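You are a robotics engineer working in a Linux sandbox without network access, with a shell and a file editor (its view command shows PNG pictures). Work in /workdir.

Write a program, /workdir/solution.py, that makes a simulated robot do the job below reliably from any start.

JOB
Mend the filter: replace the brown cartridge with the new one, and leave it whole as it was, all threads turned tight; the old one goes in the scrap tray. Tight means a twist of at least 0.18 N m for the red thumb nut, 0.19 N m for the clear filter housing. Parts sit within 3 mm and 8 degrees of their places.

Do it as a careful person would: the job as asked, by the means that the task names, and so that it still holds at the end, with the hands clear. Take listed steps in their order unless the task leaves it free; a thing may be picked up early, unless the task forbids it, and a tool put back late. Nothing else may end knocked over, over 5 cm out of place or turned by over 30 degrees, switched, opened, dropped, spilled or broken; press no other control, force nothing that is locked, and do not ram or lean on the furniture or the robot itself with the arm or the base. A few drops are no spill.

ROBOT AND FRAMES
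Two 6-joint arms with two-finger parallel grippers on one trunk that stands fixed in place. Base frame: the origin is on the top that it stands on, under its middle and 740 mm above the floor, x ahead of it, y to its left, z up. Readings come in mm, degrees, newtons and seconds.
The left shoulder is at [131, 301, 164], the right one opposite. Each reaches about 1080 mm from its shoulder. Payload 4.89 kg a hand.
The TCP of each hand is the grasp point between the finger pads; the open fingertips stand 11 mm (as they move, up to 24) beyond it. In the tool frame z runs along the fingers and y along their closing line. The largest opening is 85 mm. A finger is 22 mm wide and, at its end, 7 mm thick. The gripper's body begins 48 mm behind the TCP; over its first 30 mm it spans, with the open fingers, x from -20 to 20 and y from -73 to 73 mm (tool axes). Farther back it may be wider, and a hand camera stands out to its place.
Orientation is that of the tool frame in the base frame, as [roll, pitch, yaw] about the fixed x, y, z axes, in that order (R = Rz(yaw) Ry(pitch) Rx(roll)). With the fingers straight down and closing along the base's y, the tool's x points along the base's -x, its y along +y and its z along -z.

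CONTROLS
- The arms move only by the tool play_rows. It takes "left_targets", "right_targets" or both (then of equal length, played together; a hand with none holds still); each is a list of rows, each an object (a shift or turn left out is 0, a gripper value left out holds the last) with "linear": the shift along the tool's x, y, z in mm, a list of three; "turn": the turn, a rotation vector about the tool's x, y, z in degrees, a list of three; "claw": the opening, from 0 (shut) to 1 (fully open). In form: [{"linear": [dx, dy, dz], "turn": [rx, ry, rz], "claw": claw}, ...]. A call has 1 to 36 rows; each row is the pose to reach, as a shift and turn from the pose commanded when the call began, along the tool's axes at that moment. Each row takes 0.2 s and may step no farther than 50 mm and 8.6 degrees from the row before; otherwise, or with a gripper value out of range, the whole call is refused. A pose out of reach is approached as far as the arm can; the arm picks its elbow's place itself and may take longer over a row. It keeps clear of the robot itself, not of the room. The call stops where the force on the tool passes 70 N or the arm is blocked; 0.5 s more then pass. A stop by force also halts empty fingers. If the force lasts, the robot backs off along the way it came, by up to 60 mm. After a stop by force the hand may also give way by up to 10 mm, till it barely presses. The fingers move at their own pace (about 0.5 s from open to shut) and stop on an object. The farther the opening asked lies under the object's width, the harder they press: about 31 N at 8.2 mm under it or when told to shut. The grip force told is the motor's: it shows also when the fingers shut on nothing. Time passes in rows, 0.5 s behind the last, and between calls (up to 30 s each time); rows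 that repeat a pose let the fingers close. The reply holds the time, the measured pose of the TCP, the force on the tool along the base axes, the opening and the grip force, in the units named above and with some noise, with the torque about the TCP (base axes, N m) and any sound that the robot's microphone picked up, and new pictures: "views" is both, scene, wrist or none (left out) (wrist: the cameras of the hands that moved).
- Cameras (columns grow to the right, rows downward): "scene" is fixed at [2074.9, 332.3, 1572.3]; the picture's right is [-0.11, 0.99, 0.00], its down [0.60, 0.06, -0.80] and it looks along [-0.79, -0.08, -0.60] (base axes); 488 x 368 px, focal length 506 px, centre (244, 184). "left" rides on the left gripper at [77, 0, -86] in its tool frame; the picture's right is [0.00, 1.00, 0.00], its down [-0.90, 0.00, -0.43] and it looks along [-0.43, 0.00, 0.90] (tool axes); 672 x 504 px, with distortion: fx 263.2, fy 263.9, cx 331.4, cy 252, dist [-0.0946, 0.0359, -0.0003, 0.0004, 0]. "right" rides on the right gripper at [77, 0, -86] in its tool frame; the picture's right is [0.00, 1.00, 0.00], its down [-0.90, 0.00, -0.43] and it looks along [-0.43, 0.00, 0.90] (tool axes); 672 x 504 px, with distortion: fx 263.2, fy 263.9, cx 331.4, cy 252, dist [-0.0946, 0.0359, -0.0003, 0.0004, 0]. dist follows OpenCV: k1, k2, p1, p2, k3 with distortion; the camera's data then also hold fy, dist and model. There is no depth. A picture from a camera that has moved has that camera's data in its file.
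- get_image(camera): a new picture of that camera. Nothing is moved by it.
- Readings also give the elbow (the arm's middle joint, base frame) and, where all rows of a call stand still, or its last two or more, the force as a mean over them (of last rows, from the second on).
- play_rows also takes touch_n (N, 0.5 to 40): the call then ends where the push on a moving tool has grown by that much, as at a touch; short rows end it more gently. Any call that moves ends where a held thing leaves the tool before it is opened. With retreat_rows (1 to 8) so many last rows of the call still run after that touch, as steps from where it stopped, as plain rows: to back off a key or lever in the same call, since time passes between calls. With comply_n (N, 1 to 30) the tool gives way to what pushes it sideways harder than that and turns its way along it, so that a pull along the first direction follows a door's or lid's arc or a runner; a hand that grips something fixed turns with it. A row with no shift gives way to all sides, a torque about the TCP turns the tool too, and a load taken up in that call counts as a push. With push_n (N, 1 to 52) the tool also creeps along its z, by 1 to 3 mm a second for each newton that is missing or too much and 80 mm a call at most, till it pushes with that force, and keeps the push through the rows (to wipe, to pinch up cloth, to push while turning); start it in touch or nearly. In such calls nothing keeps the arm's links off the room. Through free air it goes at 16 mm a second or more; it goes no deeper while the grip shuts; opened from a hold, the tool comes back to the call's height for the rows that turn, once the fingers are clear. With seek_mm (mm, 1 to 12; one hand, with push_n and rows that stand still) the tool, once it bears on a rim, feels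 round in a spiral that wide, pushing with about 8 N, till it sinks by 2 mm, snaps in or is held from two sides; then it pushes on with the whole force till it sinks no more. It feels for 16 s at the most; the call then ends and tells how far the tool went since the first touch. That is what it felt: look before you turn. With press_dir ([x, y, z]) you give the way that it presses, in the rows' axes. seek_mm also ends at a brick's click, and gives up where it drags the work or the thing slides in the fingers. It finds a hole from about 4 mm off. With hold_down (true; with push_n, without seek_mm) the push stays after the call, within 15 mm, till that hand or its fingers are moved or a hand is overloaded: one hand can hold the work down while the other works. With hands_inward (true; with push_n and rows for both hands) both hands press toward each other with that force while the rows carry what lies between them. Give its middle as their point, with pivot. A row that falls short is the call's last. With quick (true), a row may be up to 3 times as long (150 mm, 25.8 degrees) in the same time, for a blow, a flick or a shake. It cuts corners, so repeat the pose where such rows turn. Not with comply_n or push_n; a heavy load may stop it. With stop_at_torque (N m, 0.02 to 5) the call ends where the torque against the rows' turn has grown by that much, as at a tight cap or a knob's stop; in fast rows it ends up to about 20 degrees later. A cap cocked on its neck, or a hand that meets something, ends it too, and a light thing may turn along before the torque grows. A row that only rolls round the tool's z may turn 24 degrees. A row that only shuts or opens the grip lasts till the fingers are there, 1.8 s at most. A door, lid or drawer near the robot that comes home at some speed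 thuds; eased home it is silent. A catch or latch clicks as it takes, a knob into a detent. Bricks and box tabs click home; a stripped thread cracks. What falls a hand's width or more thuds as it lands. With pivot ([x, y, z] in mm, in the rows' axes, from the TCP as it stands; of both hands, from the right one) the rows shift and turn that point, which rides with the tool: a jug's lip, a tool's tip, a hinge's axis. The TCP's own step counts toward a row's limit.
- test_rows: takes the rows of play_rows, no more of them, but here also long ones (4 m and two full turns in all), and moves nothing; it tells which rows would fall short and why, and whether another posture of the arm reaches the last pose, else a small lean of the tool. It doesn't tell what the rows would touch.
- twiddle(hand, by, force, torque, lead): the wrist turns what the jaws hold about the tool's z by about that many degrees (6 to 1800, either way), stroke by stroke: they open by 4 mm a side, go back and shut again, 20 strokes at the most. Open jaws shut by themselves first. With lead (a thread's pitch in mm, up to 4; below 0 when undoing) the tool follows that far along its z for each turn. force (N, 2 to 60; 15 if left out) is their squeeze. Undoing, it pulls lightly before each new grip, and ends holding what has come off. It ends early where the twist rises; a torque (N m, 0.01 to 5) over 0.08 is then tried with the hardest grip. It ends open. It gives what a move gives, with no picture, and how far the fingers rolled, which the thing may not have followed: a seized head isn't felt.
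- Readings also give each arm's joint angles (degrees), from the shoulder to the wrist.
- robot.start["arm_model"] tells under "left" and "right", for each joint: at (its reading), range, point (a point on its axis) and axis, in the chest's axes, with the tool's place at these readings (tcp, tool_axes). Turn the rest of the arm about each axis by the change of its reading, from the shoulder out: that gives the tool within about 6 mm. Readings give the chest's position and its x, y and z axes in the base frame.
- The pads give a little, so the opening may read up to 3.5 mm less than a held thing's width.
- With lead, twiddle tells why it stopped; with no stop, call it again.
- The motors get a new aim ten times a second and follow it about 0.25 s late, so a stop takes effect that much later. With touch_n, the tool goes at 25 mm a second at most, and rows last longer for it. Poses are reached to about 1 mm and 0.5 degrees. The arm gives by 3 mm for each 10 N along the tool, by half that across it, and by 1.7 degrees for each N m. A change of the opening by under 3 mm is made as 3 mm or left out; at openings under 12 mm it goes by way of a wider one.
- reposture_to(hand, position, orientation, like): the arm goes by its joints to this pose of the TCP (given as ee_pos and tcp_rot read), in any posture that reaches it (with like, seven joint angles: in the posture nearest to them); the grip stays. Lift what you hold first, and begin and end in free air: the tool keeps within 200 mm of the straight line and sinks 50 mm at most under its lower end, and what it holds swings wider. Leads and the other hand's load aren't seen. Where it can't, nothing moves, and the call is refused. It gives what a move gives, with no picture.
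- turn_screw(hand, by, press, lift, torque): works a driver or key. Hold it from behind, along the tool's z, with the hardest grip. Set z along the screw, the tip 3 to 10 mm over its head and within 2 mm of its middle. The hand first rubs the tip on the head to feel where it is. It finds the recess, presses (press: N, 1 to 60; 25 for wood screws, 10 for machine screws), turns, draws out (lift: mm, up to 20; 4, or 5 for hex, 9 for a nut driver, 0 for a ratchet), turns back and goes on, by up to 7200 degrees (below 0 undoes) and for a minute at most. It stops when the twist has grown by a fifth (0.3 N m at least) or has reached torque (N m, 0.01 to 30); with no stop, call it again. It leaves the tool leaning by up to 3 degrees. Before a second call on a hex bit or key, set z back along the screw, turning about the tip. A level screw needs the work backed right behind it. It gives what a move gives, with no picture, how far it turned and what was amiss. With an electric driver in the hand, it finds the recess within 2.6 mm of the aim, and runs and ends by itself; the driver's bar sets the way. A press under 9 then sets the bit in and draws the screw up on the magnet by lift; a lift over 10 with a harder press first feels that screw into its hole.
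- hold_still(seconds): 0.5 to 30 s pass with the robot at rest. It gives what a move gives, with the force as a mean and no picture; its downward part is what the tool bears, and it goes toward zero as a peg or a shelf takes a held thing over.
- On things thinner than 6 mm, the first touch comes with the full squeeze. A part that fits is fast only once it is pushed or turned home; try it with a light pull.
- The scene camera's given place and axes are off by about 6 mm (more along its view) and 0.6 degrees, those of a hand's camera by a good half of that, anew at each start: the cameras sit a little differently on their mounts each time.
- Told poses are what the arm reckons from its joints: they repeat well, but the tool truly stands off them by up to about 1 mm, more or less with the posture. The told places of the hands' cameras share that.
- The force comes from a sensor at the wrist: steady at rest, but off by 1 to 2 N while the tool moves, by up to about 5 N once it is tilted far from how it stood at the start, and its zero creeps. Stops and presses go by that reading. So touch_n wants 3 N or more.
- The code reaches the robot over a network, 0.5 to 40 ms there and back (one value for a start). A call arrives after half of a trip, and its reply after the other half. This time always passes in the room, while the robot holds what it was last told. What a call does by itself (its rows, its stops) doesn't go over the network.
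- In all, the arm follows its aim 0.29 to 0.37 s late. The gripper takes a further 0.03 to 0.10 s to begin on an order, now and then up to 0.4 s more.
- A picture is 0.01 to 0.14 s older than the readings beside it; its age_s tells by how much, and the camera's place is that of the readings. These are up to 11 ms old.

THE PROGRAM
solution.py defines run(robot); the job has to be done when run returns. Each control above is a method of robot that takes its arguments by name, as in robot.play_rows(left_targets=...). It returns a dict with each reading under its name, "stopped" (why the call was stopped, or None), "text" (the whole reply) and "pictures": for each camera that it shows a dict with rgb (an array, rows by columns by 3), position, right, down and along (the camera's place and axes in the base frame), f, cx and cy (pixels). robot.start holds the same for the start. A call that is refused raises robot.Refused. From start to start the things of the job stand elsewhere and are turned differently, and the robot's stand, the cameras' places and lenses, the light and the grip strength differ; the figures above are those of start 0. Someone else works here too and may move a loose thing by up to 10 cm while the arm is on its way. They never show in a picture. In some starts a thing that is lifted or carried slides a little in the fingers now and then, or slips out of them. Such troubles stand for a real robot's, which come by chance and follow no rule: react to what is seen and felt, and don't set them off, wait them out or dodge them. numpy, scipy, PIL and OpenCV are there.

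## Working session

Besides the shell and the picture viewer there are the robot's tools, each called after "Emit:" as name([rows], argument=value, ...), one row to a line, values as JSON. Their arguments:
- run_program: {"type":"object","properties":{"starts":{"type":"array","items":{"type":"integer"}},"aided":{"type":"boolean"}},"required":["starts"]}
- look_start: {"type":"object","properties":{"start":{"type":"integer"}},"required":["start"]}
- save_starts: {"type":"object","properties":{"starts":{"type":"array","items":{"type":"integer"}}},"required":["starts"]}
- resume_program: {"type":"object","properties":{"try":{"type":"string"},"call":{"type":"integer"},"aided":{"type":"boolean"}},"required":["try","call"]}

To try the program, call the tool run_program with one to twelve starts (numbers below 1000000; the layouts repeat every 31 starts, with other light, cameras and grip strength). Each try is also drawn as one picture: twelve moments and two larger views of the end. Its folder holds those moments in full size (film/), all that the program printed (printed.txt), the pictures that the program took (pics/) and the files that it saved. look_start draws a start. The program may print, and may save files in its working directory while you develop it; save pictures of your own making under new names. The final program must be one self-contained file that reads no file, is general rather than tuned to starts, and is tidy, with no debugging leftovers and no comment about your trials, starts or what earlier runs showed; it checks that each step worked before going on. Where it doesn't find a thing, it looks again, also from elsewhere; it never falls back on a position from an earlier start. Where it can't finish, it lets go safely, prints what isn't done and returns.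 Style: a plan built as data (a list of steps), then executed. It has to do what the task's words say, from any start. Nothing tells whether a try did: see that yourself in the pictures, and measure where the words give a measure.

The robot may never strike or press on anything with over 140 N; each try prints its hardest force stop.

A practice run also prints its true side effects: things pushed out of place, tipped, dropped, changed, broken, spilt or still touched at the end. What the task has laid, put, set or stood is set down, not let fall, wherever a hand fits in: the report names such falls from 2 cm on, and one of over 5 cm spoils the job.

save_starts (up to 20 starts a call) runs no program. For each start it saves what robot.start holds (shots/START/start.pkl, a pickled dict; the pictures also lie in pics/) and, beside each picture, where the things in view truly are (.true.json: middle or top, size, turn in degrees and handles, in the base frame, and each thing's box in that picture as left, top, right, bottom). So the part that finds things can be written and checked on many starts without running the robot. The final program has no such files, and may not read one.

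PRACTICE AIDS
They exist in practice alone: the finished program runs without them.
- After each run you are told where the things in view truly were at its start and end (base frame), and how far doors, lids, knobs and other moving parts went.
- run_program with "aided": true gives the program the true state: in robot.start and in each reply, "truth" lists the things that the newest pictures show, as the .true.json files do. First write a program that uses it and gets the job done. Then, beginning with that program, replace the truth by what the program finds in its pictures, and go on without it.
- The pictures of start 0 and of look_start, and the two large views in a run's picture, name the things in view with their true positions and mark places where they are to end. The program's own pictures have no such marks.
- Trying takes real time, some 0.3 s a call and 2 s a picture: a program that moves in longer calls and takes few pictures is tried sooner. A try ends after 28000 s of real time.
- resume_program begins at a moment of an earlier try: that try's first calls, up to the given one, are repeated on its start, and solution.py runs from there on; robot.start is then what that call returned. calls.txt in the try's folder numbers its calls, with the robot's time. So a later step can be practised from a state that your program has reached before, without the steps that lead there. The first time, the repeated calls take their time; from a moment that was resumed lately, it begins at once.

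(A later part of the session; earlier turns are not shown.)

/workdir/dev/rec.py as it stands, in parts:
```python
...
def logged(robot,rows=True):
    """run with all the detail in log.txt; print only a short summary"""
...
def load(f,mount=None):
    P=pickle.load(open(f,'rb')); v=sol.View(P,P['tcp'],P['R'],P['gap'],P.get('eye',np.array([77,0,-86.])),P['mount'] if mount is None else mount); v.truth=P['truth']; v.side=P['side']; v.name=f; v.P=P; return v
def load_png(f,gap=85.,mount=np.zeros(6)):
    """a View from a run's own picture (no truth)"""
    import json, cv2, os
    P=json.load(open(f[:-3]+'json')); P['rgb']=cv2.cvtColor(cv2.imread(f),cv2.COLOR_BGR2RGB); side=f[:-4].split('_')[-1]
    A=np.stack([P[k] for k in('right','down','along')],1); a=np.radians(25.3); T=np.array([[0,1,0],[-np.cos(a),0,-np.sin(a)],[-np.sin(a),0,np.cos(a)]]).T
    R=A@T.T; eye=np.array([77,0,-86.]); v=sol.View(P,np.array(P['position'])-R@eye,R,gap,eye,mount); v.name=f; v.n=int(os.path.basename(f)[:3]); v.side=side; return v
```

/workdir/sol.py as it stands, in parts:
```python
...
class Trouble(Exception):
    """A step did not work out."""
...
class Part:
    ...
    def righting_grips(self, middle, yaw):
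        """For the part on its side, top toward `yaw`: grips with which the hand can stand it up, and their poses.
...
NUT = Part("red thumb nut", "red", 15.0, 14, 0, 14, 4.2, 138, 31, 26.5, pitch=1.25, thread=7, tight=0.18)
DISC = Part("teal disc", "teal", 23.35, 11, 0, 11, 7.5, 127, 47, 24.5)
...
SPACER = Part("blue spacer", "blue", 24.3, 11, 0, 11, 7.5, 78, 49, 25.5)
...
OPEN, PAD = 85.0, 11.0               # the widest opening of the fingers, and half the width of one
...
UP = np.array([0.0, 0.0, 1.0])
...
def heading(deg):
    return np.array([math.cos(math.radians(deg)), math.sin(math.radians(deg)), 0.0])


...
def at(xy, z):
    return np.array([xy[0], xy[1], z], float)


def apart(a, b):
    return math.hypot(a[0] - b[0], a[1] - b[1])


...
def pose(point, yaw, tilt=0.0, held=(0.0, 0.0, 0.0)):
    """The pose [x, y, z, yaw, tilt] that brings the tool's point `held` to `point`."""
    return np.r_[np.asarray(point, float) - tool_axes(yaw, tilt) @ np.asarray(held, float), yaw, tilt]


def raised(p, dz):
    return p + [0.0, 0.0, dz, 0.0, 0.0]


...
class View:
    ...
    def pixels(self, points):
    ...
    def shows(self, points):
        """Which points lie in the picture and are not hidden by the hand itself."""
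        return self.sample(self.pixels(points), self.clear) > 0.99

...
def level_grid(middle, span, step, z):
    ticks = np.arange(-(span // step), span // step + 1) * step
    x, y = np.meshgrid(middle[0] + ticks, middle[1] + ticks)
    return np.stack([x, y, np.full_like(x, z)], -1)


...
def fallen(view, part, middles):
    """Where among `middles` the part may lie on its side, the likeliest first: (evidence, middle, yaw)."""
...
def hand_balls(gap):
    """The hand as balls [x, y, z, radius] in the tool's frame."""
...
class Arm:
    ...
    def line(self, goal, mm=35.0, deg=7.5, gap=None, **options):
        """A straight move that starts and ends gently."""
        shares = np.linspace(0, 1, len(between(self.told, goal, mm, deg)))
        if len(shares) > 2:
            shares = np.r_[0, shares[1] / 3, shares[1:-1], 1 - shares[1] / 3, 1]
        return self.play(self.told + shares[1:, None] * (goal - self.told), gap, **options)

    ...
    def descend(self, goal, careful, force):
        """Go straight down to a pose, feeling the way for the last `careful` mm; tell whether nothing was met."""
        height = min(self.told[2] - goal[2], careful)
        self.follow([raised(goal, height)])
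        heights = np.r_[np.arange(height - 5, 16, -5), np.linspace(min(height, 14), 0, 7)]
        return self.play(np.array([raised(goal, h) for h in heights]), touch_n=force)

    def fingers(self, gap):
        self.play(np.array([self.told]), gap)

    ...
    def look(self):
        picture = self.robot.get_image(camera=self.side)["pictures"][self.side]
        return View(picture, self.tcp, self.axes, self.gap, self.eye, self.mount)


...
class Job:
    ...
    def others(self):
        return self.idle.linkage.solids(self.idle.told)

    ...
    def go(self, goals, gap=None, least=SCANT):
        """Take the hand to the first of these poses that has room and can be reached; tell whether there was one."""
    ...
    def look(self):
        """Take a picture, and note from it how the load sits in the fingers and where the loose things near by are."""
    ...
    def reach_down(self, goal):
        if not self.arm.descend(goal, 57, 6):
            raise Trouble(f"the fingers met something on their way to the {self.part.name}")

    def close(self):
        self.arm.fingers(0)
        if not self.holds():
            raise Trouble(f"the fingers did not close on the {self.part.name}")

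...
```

```bash
cd /workdir && cat dev/evlie2.py dev/topple.py dev/stub_topple.py dev/stub.py dev/m.sh; ls runs | tail -70 | tr '\n' ' '
```

```text
"""score the lying detector on all recorded views: true lying parts vs. best false candidate"""
import sys,glob,os; sys.path[:0]=['/workdir','/workdir/dev']
import rec, sol
from sol import *
P=getattr(sol,sys.argv[1]); only=os.environ.get('ONLY')
for f in sys.argv[2:]:
    v=rec.load(f); t=[t for t in v.truth if t['name']==rec.NAMES[P.name]]
    lying=t and t[0]['tilt']>60 and t[0]['centre'][2]>0 and v.P['load']!=P.name
    if only and bool(lying)!=(only=='1'): continue
    if v.tcp[2]>420: continue
    g=level_grid(v.tcp,260,3,P.radius).reshape(-1,3); g=g[v.shows(g)]
    r=fallen(v,P,g)
    hit=[x for x in r if lying and apart(x[1],t[0]['centre'])<10]
    rest=[x for x in r if not any(x is h for h in hit)]
    print(f[-17:-4],'LYING' if lying else '-',*( [t[0]['centre'][:2],'d%.0f'%apart(v.tcp,t[0]['centre']),'z%.0f'%v.tcp[2]] if lying else []),'hit',*['%.2f/%.0f'%(h[0],h[2]) for h in hit[:2]],'other',*['%.2f %s'%(a,b[:2].round()) for a,b,c in rest[:1]],flush=True)
"""dev: tip each part out of the fingers once, over the place where it was to be set down"""
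import sol, numpy as np
from sol import *
def install(only=None):
    done=set([p for p in (HOUSING,NUT,DISC,CARBON,SPACER,OLD,NEW) if p not in only] if only else []); sd=Job.set_down
    def set_down(self,foot):
        part,arm=self.part,self.arm
        if part in done: return sd(self,foot)
        done.add(part); dice=np.random.default_rng(int(abs(arm.tcp[0]*1000)))
        if part is OLD: self.go_over(self.scene.spot(arm.linkage,self.others(),part,part,[]))
        d=dice.uniform(22,30) if part is HOUSING else dice.uniform(50,65) if part.height>20 else dice.uniform(0,25)
        up=0 if part.height>20 else 90
        goals=[arm.told+[0,0,up,0,s*d] for s in ((-1,) if part.tilt else (1,-1))]
        print('    TOPPLE',part.name,d,self.go(goals))
        arm.fingers(OPEN); arm.rest(); arm.fingers(0)
        raise Trouble('tipped out on purpose')
    Job.set_down=set_down
    if only: return
    P=sol.PLAN; i=[p[0] for p in P].index('put the new cartridge on')
    P[:]=P[:4]+[('new aside',Job.move,NEW,Job.aside)]+P[4:i]+P[-1:]
import sys; sys.path[:0]=['/workdir','/workdir/dev']
import rec, topple
def run(robot): topple.install(); rec.logged(robot)
import sys; sys.path[:0]=['/workdir','/workdir/dev']
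import rec
def run(robot): rec.logged(robot)
#!/bin/bash
# usage: m.sh layout events...   (short summary of a mock run)
cd /workdir; OMP_NUM_THREADS=1 timeout 500 python3 dev/mock.py "$@" > /tmp/mock_$1.txt 2>&1; grep -E "^(Trouble|Stopped|END|MOCK|Traceback|[A-Za-z]*Error)" /tmp/mock_$1.txt | uniq -c | cut -c6-280
022_start252 022_start253 022_start257 022_start259 022_start264 022_start269 022_start277 023_start269 024_start252 024_start264 024_start277 025_start300 025_start301 025_start302 025_start303 025_start304 025_start305 025_start306 025_start307 025_start308 025_start309 025_start310 026_start303 027_start22 028_start301 028_start303 028_start308 029_start311 029_start312 029_start313 029_start314 029_start315 029_start316 029_start317 029_start318 029_start319 029_start320 030_start321 030_start322 030_start323 030_start324 030_start325 030_start326 030_start327 030_start328 030_start329 030_start334 030_start344 031_start334 032_start330 032_start331 032_start332 032_start333 032_start335 032_start336 032_start337 032_start338 032_start339 032_start353 032_start365 033_start340 033_start341 033_start342 033_start343 033_start345 033_start346 033_start347 033_start348 033_start349 033_start375 
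```

```bash
cd /workdir && cat src/c_room.py src/d_arm.py; cat dev/rec.py; for d in runs/*; do n=$(ls $d/v*.pkl 2>/dev/null | wc -l); [ $n -gt 0 ] && echo -n "$d:$n "; done
```

```text
# --------------------------------------------------------------------------- room to move

def post(xy, radius, z0, z1):
    """Solids are functions that give the distance from points to their surface."""
    def distance(p):
        a = np.hypot(p[..., 0] - xy[0], p[..., 1] - xy[1]) - radius
        b = np.abs(p[..., 2] - (z0 + z1) / 2) - (z1 - z0) / 2
        return np.hypot(np.maximum(a, 0), np.maximum(b, 0)) + np.minimum(np.maximum(a, b), 0)
    return distance


def block(middle, axes, half):
    def distance(p):
        q = np.abs((p - middle) @ axes) - half
        return np.linalg.norm(np.maximum(q, 0), axis=-1) + np.minimum(q.max(-1), 0)
    return distance


def bar(a, b, radius):
    a, d = np.asarray(a, float), np.asarray(b, float) - a

    def distance(p):
        t = np.clip(((p - a) * d).sum(-1) / (d * d).sum(-1), 0, 1)
        return np.linalg.norm(p - a - t[..., None] * d, axis=-1) - radius
    return distance


def flat_axes(yaw):
    return np.stack([heading(yaw), heading(yaw + 90), UP], 1)


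SHY, SELF_SHY = 45.0, 20.0           # how far the robot keeps its arms apart, and a hand from its own arm
TRUNK = [post((0, 0), 50, 0, 100), block(np.array([-10.0, 0, 98]), np.eye(3), np.array([93, 30, 15])),
         bar((0, 0, 112), (-170, 0, 900), 22)]


def hand_balls(gap):
    """The hand as balls [x, y, z, radius] in the tool's frame."""
    tip, y = fingertip(gap), gap / 2
    balls = [(0, 0, -110, 40), (0, 0, -150, 40), (0, 0, -195, 42), (80, 0, -93, 22), (55, 0, -108, 14),
             (-42, 0, -90, 22), (-42, 0, -108, 20), (0, 0, -68, 22)]
    for s in (-1, 1):
        balls += [(x, s * (y + 6), tip - z, 7) for x in (-5, 5) for z in (7, 19, 31)]
        balls += [(0, s * (y + 15), tip - 49, 18), (0, s * (y / 2 + 35), (tip - 49 - 72) / 2, 19),
                  (0, s * 55, -72, 19), (0, s * 24, -68, 22)]
    return np.array(balls, float)


def load_balls(part, held):
    """A held part as balls in the tool's frame."""
    balls = [((part.radius - 5) * heading(a) + 6 * UP, 7) for a in range(0, 360, 30)] + [(7 * UP, 8)]
    balls += [(h * UP, part.radius + 2) for h in np.arange(part.radius, part.face, 22)]
    return np.array([np.r_[held + point @ tool_axes(0, part.tilt), radius] for point, radius in balls])


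class Linkage:
    """One arm's joints, worked out for many poses at once."""

    def __init__(self, start, side):
        model = start["arm_model"][side]
        point = np.array(model["point"]) + start["chest position"]
        self.base, self.sense = point[0], 1.0 if side == "right" else -1.0
        self.range = np.array(model["range"])
        across, radial = unit(point[1] - point[0]), np.array(model["axis"][5])
        tcp, finger = np.array(model["tcp"]) + start["chest position"], np.array(model["tool_axes"])[:, 2]
        in_plane = lambda v: np.linalg.norm(v - across * (v @ across))
        self.shoulder, self.offset = (point[1] - point[0]) @ across, (point[5] - point[0]) @ across
        self.wrist_width = (point[5] - point[4]) @ across
        self.upper, self.fore = in_plane(point[3] - point[1]), in_plane(point[4] - point[3])
        self.wrist, self.tool = abs((tcp - point[5]) @ radial), (tcp - point[5]) @ finger

    def solve(self, poses):
        """For each pose: whether it is in reach, the last joint's angle, and the links as (from, to, radius)."""
        axes = tool_axes(poses[:, 3], poses[:, 4])
        x, z = axes[:, :, 0], axes[:, :, 2]
        wrist = poses[:, :3] - self.tool * z
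        d = wrist - self.base
        out = np.sqrt(np.maximum(d[:, 0] ** 2 + d[:, 1] ** 2 - self.offset ** 2, 1.0))
        swing = np.arctan2(d[:, 1], d[:, 0]) - self.sense * np.arctan2(self.offset, out)
        u = np.stack([np.cos(swing), np.sin(swing), 0 * swing], 1)
        n = self.sense * np.cross(UP, u)
        link = -self.sense * unit(np.cross(n, z))
        knee = wrist - self.wrist * link
        r, h = ((knee - self.base) * u).sum(1), knee[:, 2] - self.base[2]
        span = np.hypot(r, h)
        cosine = lambda a, b, c: np.arccos(np.clip((a * a + b * b - c * c) / (2 * a * b), -1, 1))
        bend = 180 - np.degrees(cosine(self.upper, self.fore, span))
        rise = np.arctan2(h, r) + cosine(self.upper, span, self.fore)
        roll = self.sense * np.degrees(np.arctan2((np.cross(-link, x) * z).sum(1), -(link * x).sum(1)))
        ok = ((bend > 25) & (bend < self.range[3, 1] - 8) & (out > 150) & (np.abs((n * z).sum(1)) < 0.85)
              & (np.abs(roll) < self.range[6, 1] - 8) & (np.abs(wrap(np.degrees(swing))) < self.range[0, 1] - 10))
        base = np.broadcast_to(self.base, u.shape)
        elbow = base + self.upper * (np.cos(rise)[:, None] * u + np.sin(rise)[:, None] * UP)
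        fore = self.offset - self.wrist_width
        links = [(base * [1, 1, 0], base, 68), (base, base + (self.shoulder + 16) * n, 64),
                 (base + self.shoulder * n, elbow + self.shoulder * n, 48),
                 (elbow + (self.shoulder + 8) * n, elbow + fore * n, 64),
                 (elbow + fore * n, knee - self.wrist_width * n, 42),
                 (knee - (self.wrist_width + 12) * n, knee, 42), (knee - 12 * link, wrist, 42),
                 (wrist - 12 * z, wrist + 45 * z, 42),
                 (base + self.shoulder * n, base + self.shoulder * n + (elbow - base) / 4, 70)]
        return ok, roll, links

    def swing(self, p):
        """The direction that the arm points in at this pose."""
        d = p[:3] - self.tool * tool_axes(p[3], p[4])[:, 2] - self.base
        out = math.sqrt(max(d[0] ** 2 + d[1] ** 2 - self.offset ** 2, 1.0))
        return math.degrees(math.atan2(d[1], d[0]) - self.sense * math.atan2(self.offset, out))

    def wrist_at(self, swing, out, z):
        return at(self.base + out * heading(swing) + self.offset * heading(swing + 90 * self.sense), z)

    def aloft(self, swing, out):
        """The pose with the hand hanging high over the table, `out` from the shoulder toward `swing`."""
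        return pose(self.wrist_at(swing, out, 1030 - 0.6 * out), swing + 180, 0, (0, 0, -self.tool))

    def solids(self, p):
        """The arm and its hand at one pose."""
        links = self.solve(p[None])[2]
        axes = tool_axes(p[3], p[4])
        hand = [(p[:3] + axes @ a, p[:3] + axes @ b, radius) for a, b, radius in
                (([0, 0, 0], [0, 0, -200], 45), ([0, -35, -40], [0, 35, -40], 48), ([-40, 0, -95], [80, 0, -95], 28))]
        return [bar(a, b, radius + SHY) for a, b, radius in [(a[0], b[0], r) for a, b, r in links] + hand]

    def room(self, poses, solids, balls):
        """The least distance, for each pose, from the arm and the given balls to the solids and the arm itself."""
        ok, _, links = self.solve(poses)
        hand = poses[:, None, :3] + balls[:, :3] @ tool_axes(poses[:, 3], poses[:, 4]).transpose(0, 2, 1)
        points, radii = [hand], [balls[:, 3]]
        for (a, b, radius), count in zip(links[1:], (3, 12, 3, 12, 4, 3, 2, 5)):
            points.append(a[:, None] + np.linspace(0, 1, count)[:, None] * (b - a)[:, None])
            radii.append(np.full(count, radius))
        points, radii = np.concatenate(points, 1), np.concatenate(radii)
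        least = np.full(len(poses), 999.0)
        for solid in solids:
            least = np.minimum(least, (solid(points) - radii).min(1))
        for a, b, radius in links[:5]:
            least = np.minimum(least, (bar(a[:, None], b[:, None], radius + SELF_SHY)(hand) - balls[:, 3]).min(1))
        return np.where(ok, least, -999.0)
# --------------------------------------------------------------------------- one arm

class Arm:
    """Moves one hand and keeps its readings, and the pose that it was last told."""

    def __init__(self, robot, side):
        self.robot, self.side = robot, side
        self.linkage = Linkage(robot.start, side)
        self.mount = np.zeros(6)
        self.read(robot.start)
        self.eye = (robot.start["pictures"][side]["position"] - self.tcp) @ self.axes
        self.told = np.r_[self.tcp, 180.0, 0.0]
        self.resync()

    def read(self, reply):
        get = lambda name: reply[f"{self.side}_{name}"]
        self.tcp = np.array(get("ee_pos"), float)
        self.axes = Rotation.from_euler("xyz", get("tcp_rot"), degrees=True).as_matrix()
        self.force = np.array(reply.get(f"{self.side}_mean force", get("wrist_force")), float)
        self.twist = get("ft_torque")[2]
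        self.gap = get("finger_gap")
        self.stopped = reply["stopped"]

    def resync(self, share=1.0):
        """Bring the pose that counts as last told to the measured one, or a share of the way."""
        yaw = math.degrees(math.atan2(self.axes[0, 1], -self.axes[1, 1]))
        tilt = math.degrees(math.atan2(self.axes[2, 0], -self.axes[2, 2]))
        self.told = self.told + share * np.r_[self.tcp - self.told[:3], wrap(yaw - self.told[3]), tilt - self.told[4]]
        old = self.axes if share == 1 else self.told_axes
        turn = Rotation.from_matrix(old.T @ self.axes).as_rotvec()
        self.told_axes = old @ Rotation.from_rotvec(share * turn).as_matrix()

    def off(self, p):
        """How far the hand is from a pose, in mm and in degrees."""
        turn = Rotation.from_matrix(self.axes.T @ tool_axes(p[3], p[4])).magnitude()
        return np.linalg.norm(self.tcp - p[:3]), math.degrees(turn)

    def play(self, poses, gap=None, **options):
        """Go through the poses, one a row; tell whether the last one was reached."""
        while len(poses):
            count = max(1, int(np.cumprod(np.abs(poses[:36, 3] - self.told[3]) < 179).sum()))
            part, poses = poses[:count], poses[count:]
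            turns = Rotation.from_matrix(self.told_axes.T @ tool_axes(part[:, 3], part[:, 4])).as_rotvec(degrees=True)
            rows = [{"linear": ((p[:3] - self.told[:3]) @ self.told_axes).tolist(), "turn": turn.tolist()}
                    for p, turn in zip(part, turns)]
            if gap is not None:
                rows[0]["claw"] = min(1.0, gap / OPEN)
            try:
                self.read(self.robot.play_rows(**{f"{self.side}_targets": rows}, **options))
            except self.robot.Refused as refusal:
                raise Trouble(f"a move was refused ({refusal})") from refusal
            mm, deg = self.off(part[-1])
            if self.stopped or mm > 6 or deg > 4:
                self.told = min([self.told, *part], key=lambda p: sum(self.off(p)))
                self.resync()
                if "left the tool" in (self.stopped or ""):
                    raise Trouble("what the hand held slipped out of it")
                return False
            self.told, self.told_axes = part[-1].copy(), tool_axes(part[-1, 3], part[-1, 4])
            if "push_n" in options:
                self.resync()
        return True

    def line(self, goal, mm=35.0, deg=7.5, gap=None, **options):
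        """A straight move that starts and ends gently."""
        shares = np.linspace(0, 1, len(between(self.told, goal, mm, deg)))
        if len(shares) > 2:
            shares = np.r_[0, shares[1] / 3, shares[1:-1], 1 - shares[1] / 3, 1]
        return self.play(self.told + shares[1:, None] * (goal - self.told), gap, **options)

    def follow(self, corners, gap=None):
        """Go through free air from corner to corner."""
        for corner in corners:
            if not self.line(corner, gap=gap):
                raise Trouble(f"the {self.side} arm was held up on its way")
            self.resync(0.4)

    def descend(self, goal, careful, force):
        """Go straight down to a pose, feeling the way for the last `careful` mm; tell whether nothing was met."""
        height = min(self.told[2] - goal[2], careful)
        self.follow([raised(goal, height)])
        heights = np.r_[np.arange(height - 5, 16, -5), np.linspace(min(height, 14), 0, 7)]
        return self.play(np.array([raised(goal, h) for h in heights]), touch_n=force)

    def fingers(self, gap):
        self.play(np.array([self.told]), gap)

    def rest(self):
        self.read(self.robot.hold_still(seconds=0.5))

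    def look(self):
        picture = self.robot.get_image(camera=self.side)["pictures"][self.side]
        return View(picture, self.tcp, self.axes, self.gap, self.eye, self.mount)
"""dev: record every picture with tool pose and truth; trace the job's calls"""
import pickle, sol, numpy as np, functools, time
N=[0]; TAG=['']; JOB=[None]; TRUE={}; HANDLED=set()
np.set_printoptions(precision=1,suppress=True,linewidth=200)
NAMES={'clear housing':'clear filter housing','red thumb nut':'red thumb nut','teal disc':'teal pressure disc','carbon block':'black carbon block','blue spacer':'blue spacer ring','brown cartridge':'brown cartridge','new cartridge':'new cartridge'}
def short(x):
    if isinstance(x,sol.Part): return x.name.split()[-1] if 'cartr' not in x.name else x.name.split()[0]
    if isinstance(x,np.ndarray): return str(x) if x.size<8 else 'arr'
    if isinstance(x,(float,np.floating)): return '%.2f'%x
    if isinstance(x,(list,tuple)): return '('+','.join(short(y) for y in x[:4])+')'
    if isinstance(x,sol.View): return 'v%d'%x.n
    if callable(x): return getattr(x,'__name__','f')
    if isinstance(x,(sol.Job,sol.Arm,sol.Scene,sol.Linkage,sol.Leaflet)): return ''
    return str(x)
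def true(part):
    t=TRUE.get(NAMES[part.name]); 
    return t and (t['centre'],t['tilt'],t['yaw'])
def install(rows=True):
    def look(self):
        rep=self.robot.get_image(camera=self.side); P=rep['pictures'][self.side]
        N[0]+=1; J=JOB[0]
        pickle.dump(dict(P,tcp=self.tcp,R=self.axes,gap=self.gap,side=self.side,mount=self.mount,eye=self.eye,told=self.told,truth=rep.get('truth'),load=J and J.loaded and J.part.name,held=J and J.held),open('v%03d%s.pkl'%(N[0],TAG[0]),'wb'))
        v=sol.View(P,self.tcp,self.axes,self.gap,self.eye,self.mount); v.n=N[0]; v.truth=rep.get('truth')
        for t in v.truth or []:
            o=TRUE.get(t['name']); key='centre' if 'centre' in t else 'top'
            if o and key in o and key in t and t['name'] not in HANDLED and np.linalg.norm(np.subtract(o[key],t[key]))>8: print('      moved',t['name'],o[key],'->',t[key],'tilt',t.get('tilt'),'v%d'%N[0])
            TRUE[t['name']]=t; HANDLED.discard(t['name']) if not (J and J.loaded and NAMES[J.part.name]==t['name']) else 0
        return v
    sol.Arm.look=look
    read=sol.Arm.read
    def rd(self,rep):
        read(self,rep); self.t=rep.get('t'); self.sq=rep[self.side+'_grasp_force']
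        i=rep['text'].lower().find('sound') if rep.get('text') else -1
        if i>=0 or 'heard' in (rep.get('text') or ''): print('      SOUND',self.t,rep['text'][max(i-20,0):i+120].replace('\n',' '))
    sol.Arm.read=rd
    play=sol.Arm.play
    def pl(self,poses,gap=None,**o):
        if JOB[0] and JOB[0].loaded: HANDLED.add(NAMES[JOB[0].part.name])
        try: r=play(self,poses,gap,**o)
        except sol.Trouble:
            print('        . t%.0f'%self.t,poses[-1],'at',self.tcp,'gap %.1f'%self.gap,'SLIP',self.stopped); raise
        if rows: print('        . t%.0f'%self.t,poses[-1],'at',self.tcp,'f',self.force,'tz %.2f gap %.1f sq %.0f'%(self.twist,self.gap,self.sq),*[f'{k[:5]}={v}' for k,v in o.items()],'' if r else 'STOP '+str(self.stopped)[:70])
        return r
    sol.Arm.play=pl
    init=sol.Job.__init__
    def ini(self,robot): init(self,robot); JOB[0]=self
    sol.Job.__init__=ini
    def wrap(owner,name,ind='  '):
        f=getattr(owner,name)
        @functools.wraps(f)
        def g(*a,**k):
            t0=time.process_time()
            try: r=f(*a,**k)
            except sol.Trouble as e: print(ind+name,'!!',e); raise
            P=[x for x in a if isinstance(x,sol.Part)]
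            print(ind+name,*[short(x) for x in a if short(x)],'->',short(r),'[%.0fs]'%(time.process_time()-t0) if time.process_time()-t0>3 else '',*(['TRUE',true(P[0])] if P and TRUE and owner is sol else []))
            return r
        setattr(owner,name,g)
    for n in ('calibrate','find_turn','arrange'): wrap(sol,n,'    ')
    wrap(sol.Scene,'spot','    '); wrap(sol.Job,'lower','    ')
    def tf(p):
        t=true(p); return t and (np.subtract(t[0],[0,0,p.height/2]),t[1])
    wrap(sol.Scene,'rise_on_rod','    ')
    for n in ('spy','spy_lying'):
        def mk(f,n):
            def g(self,view,part,*a):
                old=self.place.get(part); r=f(self,view,part,*a); t=tf(part); new=self.place.get(part)
                if part is JOB[0].part or (r and (old is None or sol.apart(old,new)>6)): print('    '+n,short(view),short(part),r,new,self.lying.get(part,''),'TRUE',t)
                return r
            return g
        setattr(sol.Scene,n,mk(getattr(sol.Scene,n),n))
    st=sol.Scene.spy_tray
    def tr(self,view,*a):
        r=st(self,view,*a); t=TRUE.get('filter scrap'); print('    tray',short(view),r,self.tray,'TRUE',t and (t['top'],t['yaw'])); return r
    sol.Scene.spy_tray=tr
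    mr=sol.measure_roughly
    def m(view,part,foot,*a):
        r=mr(view,part,foot,*a); print('    rough',short(view),short(part),'shift',(r[0]-foot),'agree %.2f'%r[1],'foot',r[0],'TRUE',tf(part)); return r
    sol.measure_roughly=m
    ol=sol.Job.over_lying
    def o2(self,foot):
        r=ol(self,foot); g=self.grip; print('    over_lying',foot,'grip %.0f w %.0f tilt %.0f r %.0f'%(g.grip,g.width,g.tilt,g.radius),self.arm.told,'->',r); return r
    sol.Job.over_lying=o2
    fl=sol.fallen
    def f2(*a):
        r=fl(*a); print('      fallen',*['%.2f %s %.0f;'%(a,b,c) for a,b,c in r[:3]]); return r
    sol.fallen=f2
    ml=sol.Job.scan
    def sc(self,*a):
        ml(self,*a); L=self.scene.leaflet; t=TRUE.get('leaflet'); print('    leaflet',L and (L.front+96.5*L.axes[:,1],'%.0f'%np.degrees(np.arctan2(*L.axes[1::-1,0])),'%.0f'%L.half,bool(L.sure)),'TRUE',t and (t['centre'],t['yaw']))
    sol.Job.scan=sc
    gf=sol.Job.go_over
    def go(self,foot):
        r=self.rooms(foot); gf(self,foot); print('    over',foot,'tilt',self.grip.tilt,'yaw %.0f'%self.arm.told[3],'room %.0f of %.0f'%(r[round(self.arm.told[3]/10)%36],r.max()))
    sol.Job.go_over=go
def logged(robot,rows=True):
    """run with all the detail in log.txt; print only a short summary"""
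    import sys, io, traceback
    out=sys.stdout; log=open('log.txt','w',buffering=1); sys.stdout=log
    try: install(rows); sol.run(robot)
    except Exception: traceback.print_exc(file=log)
    finally: sys.stdout=out; log.close()
    L=open('log.txt').read().splitlines()
    for l in [l for l in L if l.startswith(('Trouble','Stopped','Traceback')) or 'SLIP' in l or ' moved ' in l if 'on purpose' not in l and 'moved' not in l][:8]+L[-1:]: print(l.strip()[:130])
def load(f,mount=None):
    P=pickle.load(open(f,'rb')); v=sol.View(P,P['tcp'],P['R'],P['gap'],P.get('eye',np.array([77,0,-86.])),P['mount'] if mount is None else mount); v.truth=P['truth']; v.side=P['side']; v.name=f; v.P=P; return v
def load_png(f,gap=85.,mount=np.zeros(6)):
    """a View from a run's own picture (no truth)"""
    import json, cv2, os
    P=json.load(open(f[:-3]+'json')); P['rgb']=cv2.cvtColor(cv2.imread(f),cv2.COLOR_BGR2RGB); side=f[:-4].split('_')[-1]
    A=np.stack([P[k] for k in('right','down','along')],1); a=np.radians(25.3); T=np.array([[0,1,0],[-np.cos(a),0,-np.sin(a)],[-np.sin(a),0,np.cos(a)]]).T
    R=A@T.T; eye=np.array([77,0,-86.]); v=sol.View(P,np.array(P['position'])-R@eye,R,gap,eye,mount); v.name=f; v.n=int(os.path.basename(f)[:3]); v.side=side; return v
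runs/015_start62:18 runs/015_start63:12 runs/015_start66:18 runs/015_start67:12 runs/015_start70:18 runs/015_start73:12 runs/015_start77:12 runs/015_start80:18 runs/015_start81:18 runs/015_start86:18 runs/015_start88:18 runs/015_start90:18 runs/016_start3:26 runs/018_start0:45 runs/018_start1:37 runs/018_start11:19 runs/018_start13:39 runs/018_start19:31 runs/018_start2:37 runs/018_start24:27 runs/018_start3:37 runs/018_start4:37 runs/018_start7:31 runs/020_start101:54 runs/020_start102:53 runs/020_start103:92 runs/020_start105:68 runs/020_start107:53 runs/020_start108:96 runs/020_start111:53 runs/020_start113:53 runs/020_start98:53 runs/020_start99:66 runs/022_start248:91 runs/022_start249:65 runs/022_start251:62 runs/022_start252:36 runs/022_start253:99 runs/022_start257:90 runs/022_start259:67 runs/022_start264:44 runs/022_start269:86 runs/022_start277:36 runs/024_start252:62 runs/024_start264:66 runs/024_start277:60 runs/026_start303:12 runs/027_start22:5 runs/028_start301:55 runs/028_start303:56 runs/028_start308:53 
```

```bash
cd /workdir && export OMP_NUM_THREADS=1; F=$(ls runs/020_start101/v*.pkl runs/020_start103/v*.pkl runs/028_start301/v*.pkl | awk 'NR%2==0'); (timeout 550 python3 dev/evlie2.py NUT $F > /tmp/fp_nut.txt 2>&1 &) ; timeout 550 python3 dev/evlie2.py SPACER $F > /tmp/fp_spacer.txt 2>&1; sleep 5; for f in nut spacer; do echo $f; wc -l /tmp/fp_$f.txt; awk '{for(i=1;i<=NF;i++) if($i=="other" && $(i+1)>0.5) print}' /tmp/fp_$f.txt | head -40; done
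```

```text
nut
82 /tmp/fp_nut.txt
start101/v030 - hit other 0.71 [173. -64.]
start101/v038 - hit other 0.72 [170. -56.]
start101/v042 - hit other 0.80 [170. -47.]
start101/v044 - hit other 0.85 [170. -52.]
start101/v048 - hit other 0.88 [170. -51.]
start103/v038 - hit other 0.64 [ 278. -118.]
start103/v046 - hit other 0.85 [ 275. -118.]
start103/v050 - hit other 0.87 [ 273. -118.]
start103/v052 - hit other 0.87 [ 274. -118.]
start103/v058 - hit other 0.71 [ 280. -120.]
start103/v060 - hit other 0.77 [ 274. -118.]
start103/v062 - hit other 0.75 [ 275. -117.]
start103/v064 - hit other 0.80 [ 289. -118.]
start103/v074 - hit other 0.76 [ 283. -121.]
start103/v076 - hit other 0.76 [ 282. -121.]
start103/v086 - hit other 0.87 [ 274. -117.]
start103/v088 - hit other 0.87 [ 274. -118.]
start103/v090 - hit other 0.87 [ 288. -125.]
start103/v092 - hit other 0.88 [ 287. -125.]
start301/v036 - hit other 0.80 [114. 146.]
start301/v042 - hit other 0.82 [116. 135.]
start301/v050 - hit other 0.72 [109. 139.]
spacer
82 /tmp/fp_spacer.txt
start101/v038 - hit other 0.85 [360. -89.]
start301/v038 - hit other 0.75 [196. -44.]
start301/v054 - hit other 0.53 [230.  94.]
```

```bash
cd /workdir && export OMP_NUM_THREADS=1; cat > dev/showfp.py <<'E'
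"""draw the best lying candidate on recorded views: showfp.py out PART files"""
import sys; sys.path[:0]=['/workdir','/workdir/dev']
import rec, sol
from sol import *
P=getattr(sol,sys.argv[2]); tiles=[]
for f in sys.argv[3:]:
    v=rec.load(f) if f.endswith('pkl') else rec.load_png(f)
    g=level_grid(v.tcp,260,3,P.radius).reshape(-1,3); g=g[v.shows(g)]
    r=fallen(v,P,g); im=v.rgb.copy(); K=4
    if not r: continue
    s,c,yaw=r[0]; p=v.pixels(c[None])[0]; x0,y0=int(np.clip(p[0]-50,0,572)),int(np.clip(p[1]-50,0,404))
    t=cv2.resize(im[y0:y0+100,x0:x0+100],None,fx=K,fy=K,interpolation=cv2.INTER_CUBIC)
    for z in(-1,1):
        ring=np.array([c+z*P.height/2*heading(yaw)+P.radius*(math.cos(a)*UP+math.sin(a)*heading(yaw+90)) for a in np.linspace(0,6.28,24)])
        for q in (v.pixels(ring)-[x0,y0]+.5)*K: cv2.circle(t,tuple(q.astype(int).tolist()),1,(0,255,0),-1)
    cv2.putText(t,'%s %.2f'%(f[-12:-4],s),(4,16),0,.5,(255,255,0),1); tiles.append(t)
    if hasattr(v,'truth') and v.truth: print(f,c,[(t['name'],t.get('centre',t.get('top'))) for t in v.truth if apart(t.get('centre',t.get('top')),c)<80])
while len(tiles)%3: tiles.append(0*tiles[0])
cv2.imwrite(sys.argv[1],cv2.cvtColor(np.vstack([np.hstack(tiles[i:i+3]) for i in range(0,len(tiles),3)]),cv2.COLOR_RGB2BGR))
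E
python3 dev/showfp.py /tmp/a.png NUT runs/020_start101/v030.pkl runs/020_start101/v048.pkl runs/020_start103/v090.pkl; python3 dev/showfp.py /tmp/b.png SPACER runs/020_start101/v038.pkl runs/028_start301/v038.pkl runs/028_start301/v054.pkl; python3 -c "
import cv2,numpy as np
cv2.imwrite('/tmp/c.png',np.vstack([cv2.imread('/tmp/a.png'),cv2.imread('/tmp/b.png')]))"
```

```text
runs/020_start101/v030.pkl [172.9 -64.5  15. ] [('red thumb nut', [169.0, -59.0, 7.0])]
runs/020_start101/v048.pkl [169.6 -51.   15. ] [('red thumb nut', [169.0, -59.0, 7.0])]
runs/020_start103/v090.pkl [ 287.7 -125.3   15. ] [('red thumb nut', [280.0, -120.0, 7.0])]
runs/020_start101/v038.pkl [360.1 -88.7  24.3] [('blue spacer ring', [370.0, -100.0, 6.0])]
runs/028_start301/v038.pkl [196.4 -44.3  24.3] [('blue spacer ring', [190.0, -60.0, 6.0])]
runs/028_start301/v054.pkl [230.4  93.7  24.3] [('new cartridge', [230.0, 100.0, 58.0]), ('blue spacer ring', [230.0, 100.0, 83.0]), ('black carbon block', [230.0, 100.0, 108.0]), ('teal pressure disc', [231.0, 100.0, 132.0]), ('red thumb nut', [230.0, 100.0, 145.0]), ('clear filter housing', [229.0, 100.0, 251.0])]
```

View /tmp/c.png

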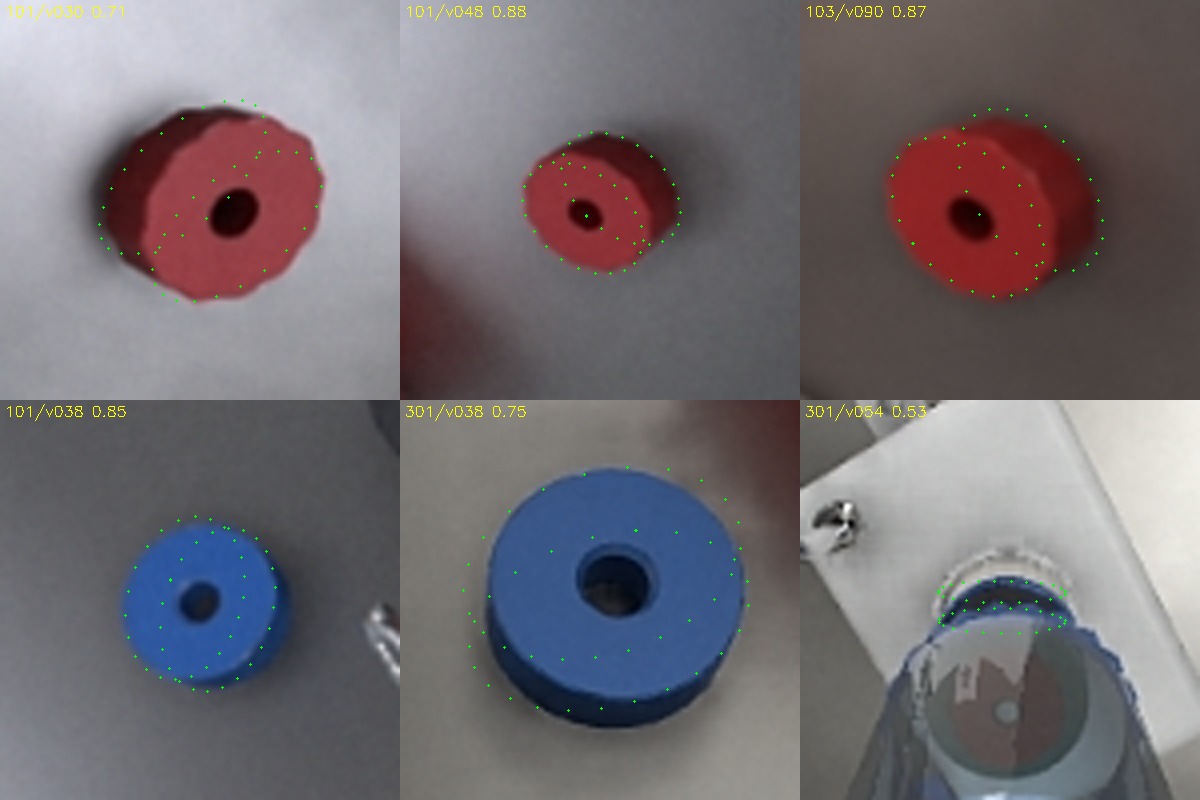

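```bash
cd /workdir && cat > dev/edge.py <<'E'
"""dev: stand each flat part on its edge once, where it was set down; then take pictures from many sides"""
import sol, numpy as np, rec
from sol import *
def install(parts=(NUT,DISC,SPACER),pictures=True):
    done=set(); sd=Job.set_down
    def set_down(self,foot):
        part,arm,scene=self.part,self.arm,self.scene
        sd(self,foot)
        if part in done or part not in parts or part in scene.lying: return
        done.add(part); dice=np.random.default_rng(int(abs(arm.tcp[0]*1000))); foot=scene.place[part]
        solids=scene.solids(foot)+self.others(); options=[]
        for yaw in range(0,180,15):
            for grip,goal in part.righting_grips(foot+part.radius*UP,yaw):
                first=pose(foot,goal[3],grip.tilt,grip.held); first[3]=goal[3]
                room=min(arm.linkage.room(np.array([first,raised(first,70),goal,raised(goal,70)]),solids,hand_balls(grip.opening)))
                options.append((min(room,20)+dice.uniform(0,3),grip,goal,first))
        _,grip,goal,first=max(options,key=lambda o:o[0]); self.grip,self.held=grip,grip.held
        print('    EDGE',part.name,_,grip.tilt,goal)
        if not self.go([raised(first,70)],grip.opening,0): print('    EDGE no way'); return
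        first[3]=goal[3]=arm.told[3]
        self.reach_down(first); self.close(); arm.line(raised(first,70)); arm.line(raised(goal,70))
        arm.descend(raised(goal,-5),20,4); arm.fingers(grip.width+6); arm.fingers(grip.opening); arm.line(raised(goal,70))
        if pictures:
            rec.TAG[0]='e'
            for z,tilt,out in ((100,0,0),(110,45,0),(110,-45,0),(260,15,0),(260,15,170)):
                for k in range(3):
                    b=goal[3]+k*60+(180 if k==1 else 0)
                    if self.go([pose(at(foot+out*heading(b),z),b+t,tilt) for t in (180,0)],OPEN): arm.look()
            rec.TAG[0]=''
        raise Trouble('stood on edge on purpose')
    Job.set_down=set_down
E
cat > dev/stub_edge.py <<'E'
import sys; sys.path[:0]=['/workdir','/workdir/dev']
import rec, edge
def run(robot): edge.install(); rec.logged(robot)
E
cp dev/stub_edge.py solution.py; sed -n 1,200p dev/mock.py | head -150
```

```text
"""dev: a crude offline robot (kinematics, threads, ray-cast pictures) to catch logic errors. usage: mock.py layout [event ...]
events: move:NAME:dx,dy (when hand first comes near), drop:NAME:n:mode (on n-th carry; mode up/lie/flip), quiet"""
import sys,os; sys.path[:0]=['/workdir','/workdir/dev']
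import numpy as np, cv2, math, time, sol
from sol import *
from plansim import layout
COL={'blue':(40,80,190),'red':(190,35,35),'teal':(30,150,140),'black':(45,45,48),'brown':(130,85,45),'white':(225,225,220)}
PARTS=(HOUSING,NUT,DISC,CARBON,SPACER,OLD,NEW)
class Refused(Exception): pass
class Mock:
    Refused=Refused
    def __init__(s,n,events=()):
        s.start,s.S=layout(n); s.start['stopped']=None; s.t=0; s.ev=[e.split(':') for e in events]; s.carries={}
        s.p={a:np.array(s.start[a+'_ee_pos'],float) for a in('left','right')}; s.m={a:v.copy() for a,v in s.p.items()}
        s.R={a:Rotation.from_euler('xyz',s.start[a+'_tcp_rot'],degrees=True).as_matrix() for a in s.p}; s.gap={a:85. for a in s.p}
        s.L={a:Linkage(s.start,a) for a in s.p}; s.foot=dict(s.S.place); s.up={p:UP.copy() for p in PARTS}; s.rise={HOUSING:-.2,NUT:-.1}; s.held=None; s.tz=0; s.worst=(99,)
        P=s.start['pictures']['left']; s.cam={k:P[k] for k in('f','fy','cx','cy','dist')}; s.A=s.R['left'].T@np.stack([P[k] for k in('right','down','along')],1)
        u,v=np.meshgrid(np.arange(672.),np.arange(504.)); K=np.array([[P['f'],0,P['cx']],[0,P['fy'],P['cy']],[0,0,1]])
        f=cv2.undistortPointsIter(np.stack([u,v],-1).reshape(-1,1,2),K,P['dist'],None,None,(1,20,0)).reshape(-1,2); s.rays=np.c_[f,np.ones(len(f))].astype(np.float32)
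        s.tex=np.random.default_rng(0).integers(60,240,(64,64)); s.npic=0
    def name(s,n): return globals()[n]
    def pose5(s,a):
        R=s.R[a]; return np.r_[s.m[a],math.degrees(math.atan2(R[0,1],-R[1,1])),math.degrees(math.atan2(R[2,0],-R[2,2]))]
    def reply(s,stopped=None):
        r={'stopped':stopped,'t':s.t,'text':''}
        for a in s.p: r.update({a+'_ee_pos':s.m[a].copy(),a+'_tcp_rot':Rotation.from_matrix(s.R[a]).as_euler('xyz',degrees=True),a+'_wrist_force':(s.m[a]-s.p[a])*3.3,a+'_ft_torque':[0,0,s.tz],a+'_finger_gap':s.gap[a],a+'_grasp_force':25*bool(s.held)})
        return r
    def hold_still(s,seconds): s.t+=seconds; return s.reply()
    def floor(s,part):
        f=s.foot[part]+s.up[part]*part.height/2
        if apart(f,s.S.axis)<3 and s.up[part][2]>.99:
            return part.seat+part.thread if part.thread else max([38]+[s.foot[q][2]+q.height for q in PARTS if q is not part and not q.thread and apart(s.foot[q],s.S.axis)<3])
        if apart(f,s.S.axis)<30: return 150
        return 4 if block(s.S.tray[0],flat_axes(s.S.tray[1]),TRAY)(at(f,0))<0 else 0
    def low(s,part):
        u=s.up[part]; return min(s.foot[part][2],s.foot[part][2]+u[2]*part.height)-part.radius*math.hypot(u[0],u[1])
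    def claw(s,a,want):
        if s.held and want>s.gap[a]:
            part=s.held[0]; s.held=None; s.tz=0
            if part not in s.rise:
                fall=s.low(part)-s.floor(part)
                if fall>3: print('MOCK fall',part.name,fall)
                s.foot[part]=s.foot[part]-fall*UP
                if abs(s.up[part][2])>.9: s.up[part]=UP*np.sign(s.up[part][2]); s.foot[part][2]=s.floor(part)+(part.height if s.up[part][2]<0 else 0)
                if s.up[part][2]<-.9 and part.bore: s.up[part]=UP; s.foot[part][2]-=part.height
                if .05<abs(s.up[part][2])<=.9: c=s.foot[part]+s.up[part]*part.height/2; s.up[part]=unit(s.up[part]*[1,1,0]); s.foot[part]=at(c,part.radius)-s.up[part]*part.height/2
                if apart(s.foot[part],s.S.axis)<3:
                    s.foot[part][:2]=s.S.axis[:2]
                    if part.thread: s.rise[part]=part.thread
        if s.held: return
        if want<s.gap[a]:
            hits=[]
            for part in PARTS:
                h=np.linspace(0,part.height,30); q=(s.foot[part]+h[:,None]*s.up[part]-s.m[a])@s.R[a]
                ok=(abs(q[:,0])<11)&(abs(q[:,1])<12)&(q[:,2]<fingertip(part.width)-1)&(q[:,2]>-16)
                if ok.any() and (part is HOUSING or HOUSING not in s.rise or apart(s.foot[part],s.S.axis)>3): hits.append((part.width if part is not HOUSING or h[ok].min()>141 else 63,part,q[ok][0,1]))
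            if hits and max(hits,key=lambda h:h[0])[0]>want:
                want,part,y=max(hits,key=lambda h:h[0])
                if apart(s.foot[part],s.S.axis)>3: s.foot[part]=s.foot[part]+-y*s.R[a][:,1]
                s.held=[part,(s.foot[part]-s.m[a])@s.R[a],s.up[part]@s.R[a],0]; s.carries[part]=s.carries.get(part,0)+1
        s.gap[a]=want
    def play_rows(s,left_targets=None,right_targets=None,touch_n=None,stop_at_torque=None,**o):
        a='left' if left_targets else 'right'; rows=left_targets or right_targets; p0,R0=s.p[a].copy(),s.R[a].copy(); s.t+=.5; tz0=s.tz; f0=s.m[a][2]-s.p[a][2]
        if len(rows)>36: raise Refused('rows')
        last=(np.zeros(3),Rotation.identity())
        for r in rows:
            l,T=np.array(r['linear']),Rotation.from_rotvec(r['turn'],degrees=True); d=(last[1].inv()*T).as_rotvec(degrees=True)
            if np.linalg.norm(l-last[0])>50 or np.linalg.norm(d)>(24 if np.linalg.norm(d[:2])<.5 else 8.6): raise Refused('step %s %s'%(l-last[0],d))
            last=l,T
        for r in rows:
            s.t+=.2; old=s.pose5(a); keep=s.p[a],s.R[a],s.m[a]
            s.p[a]=p0+R0@r['linear']; s.m[a]=s.p[a].copy(); s.R[a]=R0@Rotation.from_rotvec(r['turn'],degrees=True).as_matrix(); now=s.pose5(a)
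            if not s.L[a].solve(now[None])[0][0]: print('MOCK out of reach',now)
            if 'claw' in r: s.m[a]=keep[2]; s.claw(a,r['claw']*85); s.m[a]=s.p[a].copy()
            if s.held:
                part,off,up,_=s.held
                if part in s.rise:
                    s.rise[part]=max(s.rise[part]+wrap(now[3]-old[3])*part.pitch/360,-part.pitch/8); s.tz=max(0,-s.rise[part]*360/part.pitch*(.035 if part is HOUSING else .01))*(now[3]<=old[3])
                    if s.rise[part]>part.thread: del s.rise[part]
                    else: s.m[a][2]=part.seat+max(s.rise[part],0)-(s.R[a]@off)[2]
                s.foot[part],s.up[part]=s.m[a]+s.R[a]@off,s.R[a]@up
                if part not in s.rise:
                    sink=max(0,s.floor(part)-s.low(part)); s.m[a][2]+=sink; s.foot[part][2]+=sink; s.held[3]+=np.linalg.norm(now[:3]-old[:3])
                    for e in s.ev:
                        if e[0]=='drop' and s.name(e[1]) is part and s.held[3]>float(e[2]) and apart(s.foot[part],s.S.axis)>float(e[4] if len(e)>4 else 110):
                            s.ev.remove(e); s.held=None; s.gap[a]=0; s.foot[part]=at(s.foot[part]+[15,-20,0],{'up':0,'lie':part.radius,'flip':part.height}[e[3]]); s.up[part]={'up':UP,'lie':heading(20),'flip':-UP}[e[3]]
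                            dd=s.foot[part]-[15,-20,0]-s.S.axis
                            if math.hypot(*dd[:2])<4:
                                s.foot[part]=at(s.S.axis,0); s.up[part]=UP; s.foot[part][2]=s.floor(part)
                                if part.thread: s.rise[part]=part.thread
                            elif math.hypot(*dd[:2])<130: s.foot[part]=at(s.S.axis+130*unit(at(dd,0)),s.foot[part][2])
                            print('MOCK drop',part.name,s.foot[part]); return s.reply('stopped: the held thing left the tool')
            for e in s.ev:
                if e[0]=='move' and apart(s.foot[s.name(e[1])],s.m[a])<60 and s.m[a][2]<250 and not s.held and apart(s.foot[s.name(e[1])],s.S.axis)>30:
                    s.ev.remove(e); s.foot[s.name(e[1])]=s.foot[s.name(e[1])]+np.r_[eval(e[2]),0]; print('MOCK move',e,s.foot[s.name(e[1])])
            so=TRUNK+s.S.leaflet.solids()+[bar(s.foot[q]+s.up[q]*min(q.radius,q.height/2),s.foot[q]+s.up[q]*max(q.height-q.radius,q.height/2+.1),min(q.radius,q.height/2)) for q in PARTS if not(s.held and s.held[0] is q) and apart(s.foot[q],s.m[a])>45]
            b='left' if a=='right' else 'right'; room=s.L[a].room(now[None],so+s.L[b].solids(s.pose5(b)),hand_balls(s.gap[a]))[0]; s.worst=min(s.worst,(round(room,1),round(s.t),tuple(now.round())))
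            if touch_n and abs(s.m[a][2]-s.p[a][2]-f0)*3.3>touch_n: s.p[a]=s.m[a].copy(); return s.reply('stopped: touch')
            if stop_at_torque and s.tz-tz0>stop_at_torque: s.p[a]=s.m[a].copy(); return s.reply('stopped: torque')
        return s.reply()
    def get_image(s,camera):
        R=s.R[camera]; o=s.m[camera]+R@[77,0,-86]; A=R@s.A; d=s.rays@(A.T).astype(np.float32); T=np.full(len(d),1e5,np.float32); C=np.tile(np.float32([135,135,138]),(len(d),1))
        def paint(t,ok,c,idx):
            ok=ok&(t>1)&(t<T[idx]); T[idx[ok]]=t[ok]; C[idx[ok]]=c if np.ndim(c)==1 else c[ok]
        def near(c,r):
            v=c-o; L=np.linalg.norm(v); return np.flatnonzero(d@v>np.linalg.norm(d,axis=1)*math.sqrt(max(L*L-r*r,0))*(L>r)-1e9*(L<=r))
        def cyl(f,u,r,z0,z1,c,bore=0):
            idx=near(f+u*(z0+z1)/2,math.hypot(r,(z1-z0)/2)+1); D=d[idx]; e=o-f; ez,dz=e@u,D@u; ep,dp=e-ez*u,D-dz[:,None]*u; c=np.float32(c)
            aa,b=(dp*dp).sum(1)+1e-12,dp@ep; disc=b*b-aa*(ep@ep-r*r); t=(-b-np.sqrt(np.maximum(disc,0)))/aa; z=ez+t*dz; paint(t,(disc>0)&(z>z0)&(z<z1),c*.7,idx)
            for zz in(z0,z1):
                t=(zz-ez)/np.where(abs(dz)<1e-6,1e-6,dz); q=np.linalg.norm(ep+t[:,None]*dp,axis=1); paint(t,q<r,np.where((q<bore)[:,None],c*.3,c),idx)
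        def box(m,Ax,h,c,tex=False):
            idx=near(m,np.linalg.norm(h)+1); e,D=(o-m)@Ax,d[idx]@Ax; D=np.where(abs(D)<1e-6,1e-6,D); t1,t2=(-np.array(h)-e)/D,(np.array(h)-e)/D; lo=np.minimum(t1,t2); t=lo.max(1)
            c=np.float32(c)*np.float32([.75,.65,1])[lo.argmax(1)][:,None]
            if tex: q=((e+t[:,None]*D)[:,:2]//11).astype(int)%64; c=c*s.tex[q[:,0],q[:,1]][:,None]/255
            paint(t,t<np.maximum(t1,t2).min(1),c,idx)
        S=s.S; Ax=flat_axes(S.turn); box(S.axis+13*UP,Ax,[77,53,13],(200,200,200)); box(S.axis+Ax@[-49,66,12],Ax,[11,13,11],COL['blue']); cyl(S.axis,UP,22,26,38,(190,190,190)); cyl(S.axis,UP,5,0,149.4,(160,160,160))
        box(np.array([-10,0,98.]),np.eye(3),[92,27,15],(30,30,60)); L=S.leaflet; box(L.front+L.slope[:,1]*L.length/2,L.slope,[210,L.length/2,1],(255,255,250),True)
        m,B=S.tray[0],flat_axes(S.tray[1]); box(m+2*UP,B,[75,60,2],(150,30,30))
        for k in(-1,1): box(m+k*73*B[:,0]+17*UP,B,[2,60,18],(150,30,30)); box(m+k*58*B[:,1]+17*UP,B,[75,2,18],(150,30,30))
        for p in PARTS:
            f,u,c=s.foot[p],s.up[p],COL[p.colour]
            if p is HOUSING: cyl(f,u,31.7,137,141,c); cyl(f,u,19.8,141,161,np.multiply(c,1.25)); cyl(f,u,30,0,137,(170,175,180))
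            else: cyl(f,u,p.radius,0,p.height,c,p.bore)
        g=s.gap[camera]
        for k in(-1,1): box(s.m[camera]+R@[0,k*(g/2+4),fingertip(g)-40],R,[11,4,40],(60,60,60))
        img=cv2.GaussianBlur(C.reshape(504,672,3),(0,0),.7)+np.random.normal(0,1,(504,672,1)); s.npic+=1
        truth=[dict(name=rec.NAMES[p.name],centre=(s.foot[p]+s.up[p]*p.height/2).round().tolist(),tilt=round(math.degrees(math.acos(np.clip(s.up[p][2],-1,1)))),yaw=0) for p in PARTS]
        return {'pictures':{camera:dict(s.cam,rgb=img.clip(0,255).astype(np.uint8),position=o,right=A[:,0],down=A[:,1],along=A[:,2])},'truth':truth}
import rec
if __name__=='__main__':
    os.makedirs('/tmp/mock',exist_ok=True); M=Mock(int(sys.argv[1]),[e for e in sys.argv[2:] if ':' in e]); os.chdir('/tmp/mock'); t0=time.time()
    if 'quiet' not in sys.argv: rec.install(rows='rows' in sys.argv)
    if 'topple' in sys.argv: import topple; topple.install()
    sol.run(M); print('END',sys.argv[1:],'t %.0f pics %d cpu %.0f'%(M.t,M.npic,time.time()-t0),'least room',[np.array(x).tolist() for x in M.worst],'rise',[round(float(v),2) for v in M.rise.values()],[(M.foot[p]-M.S.axis).round().astype(int).tolist() for p in PARTS])
```

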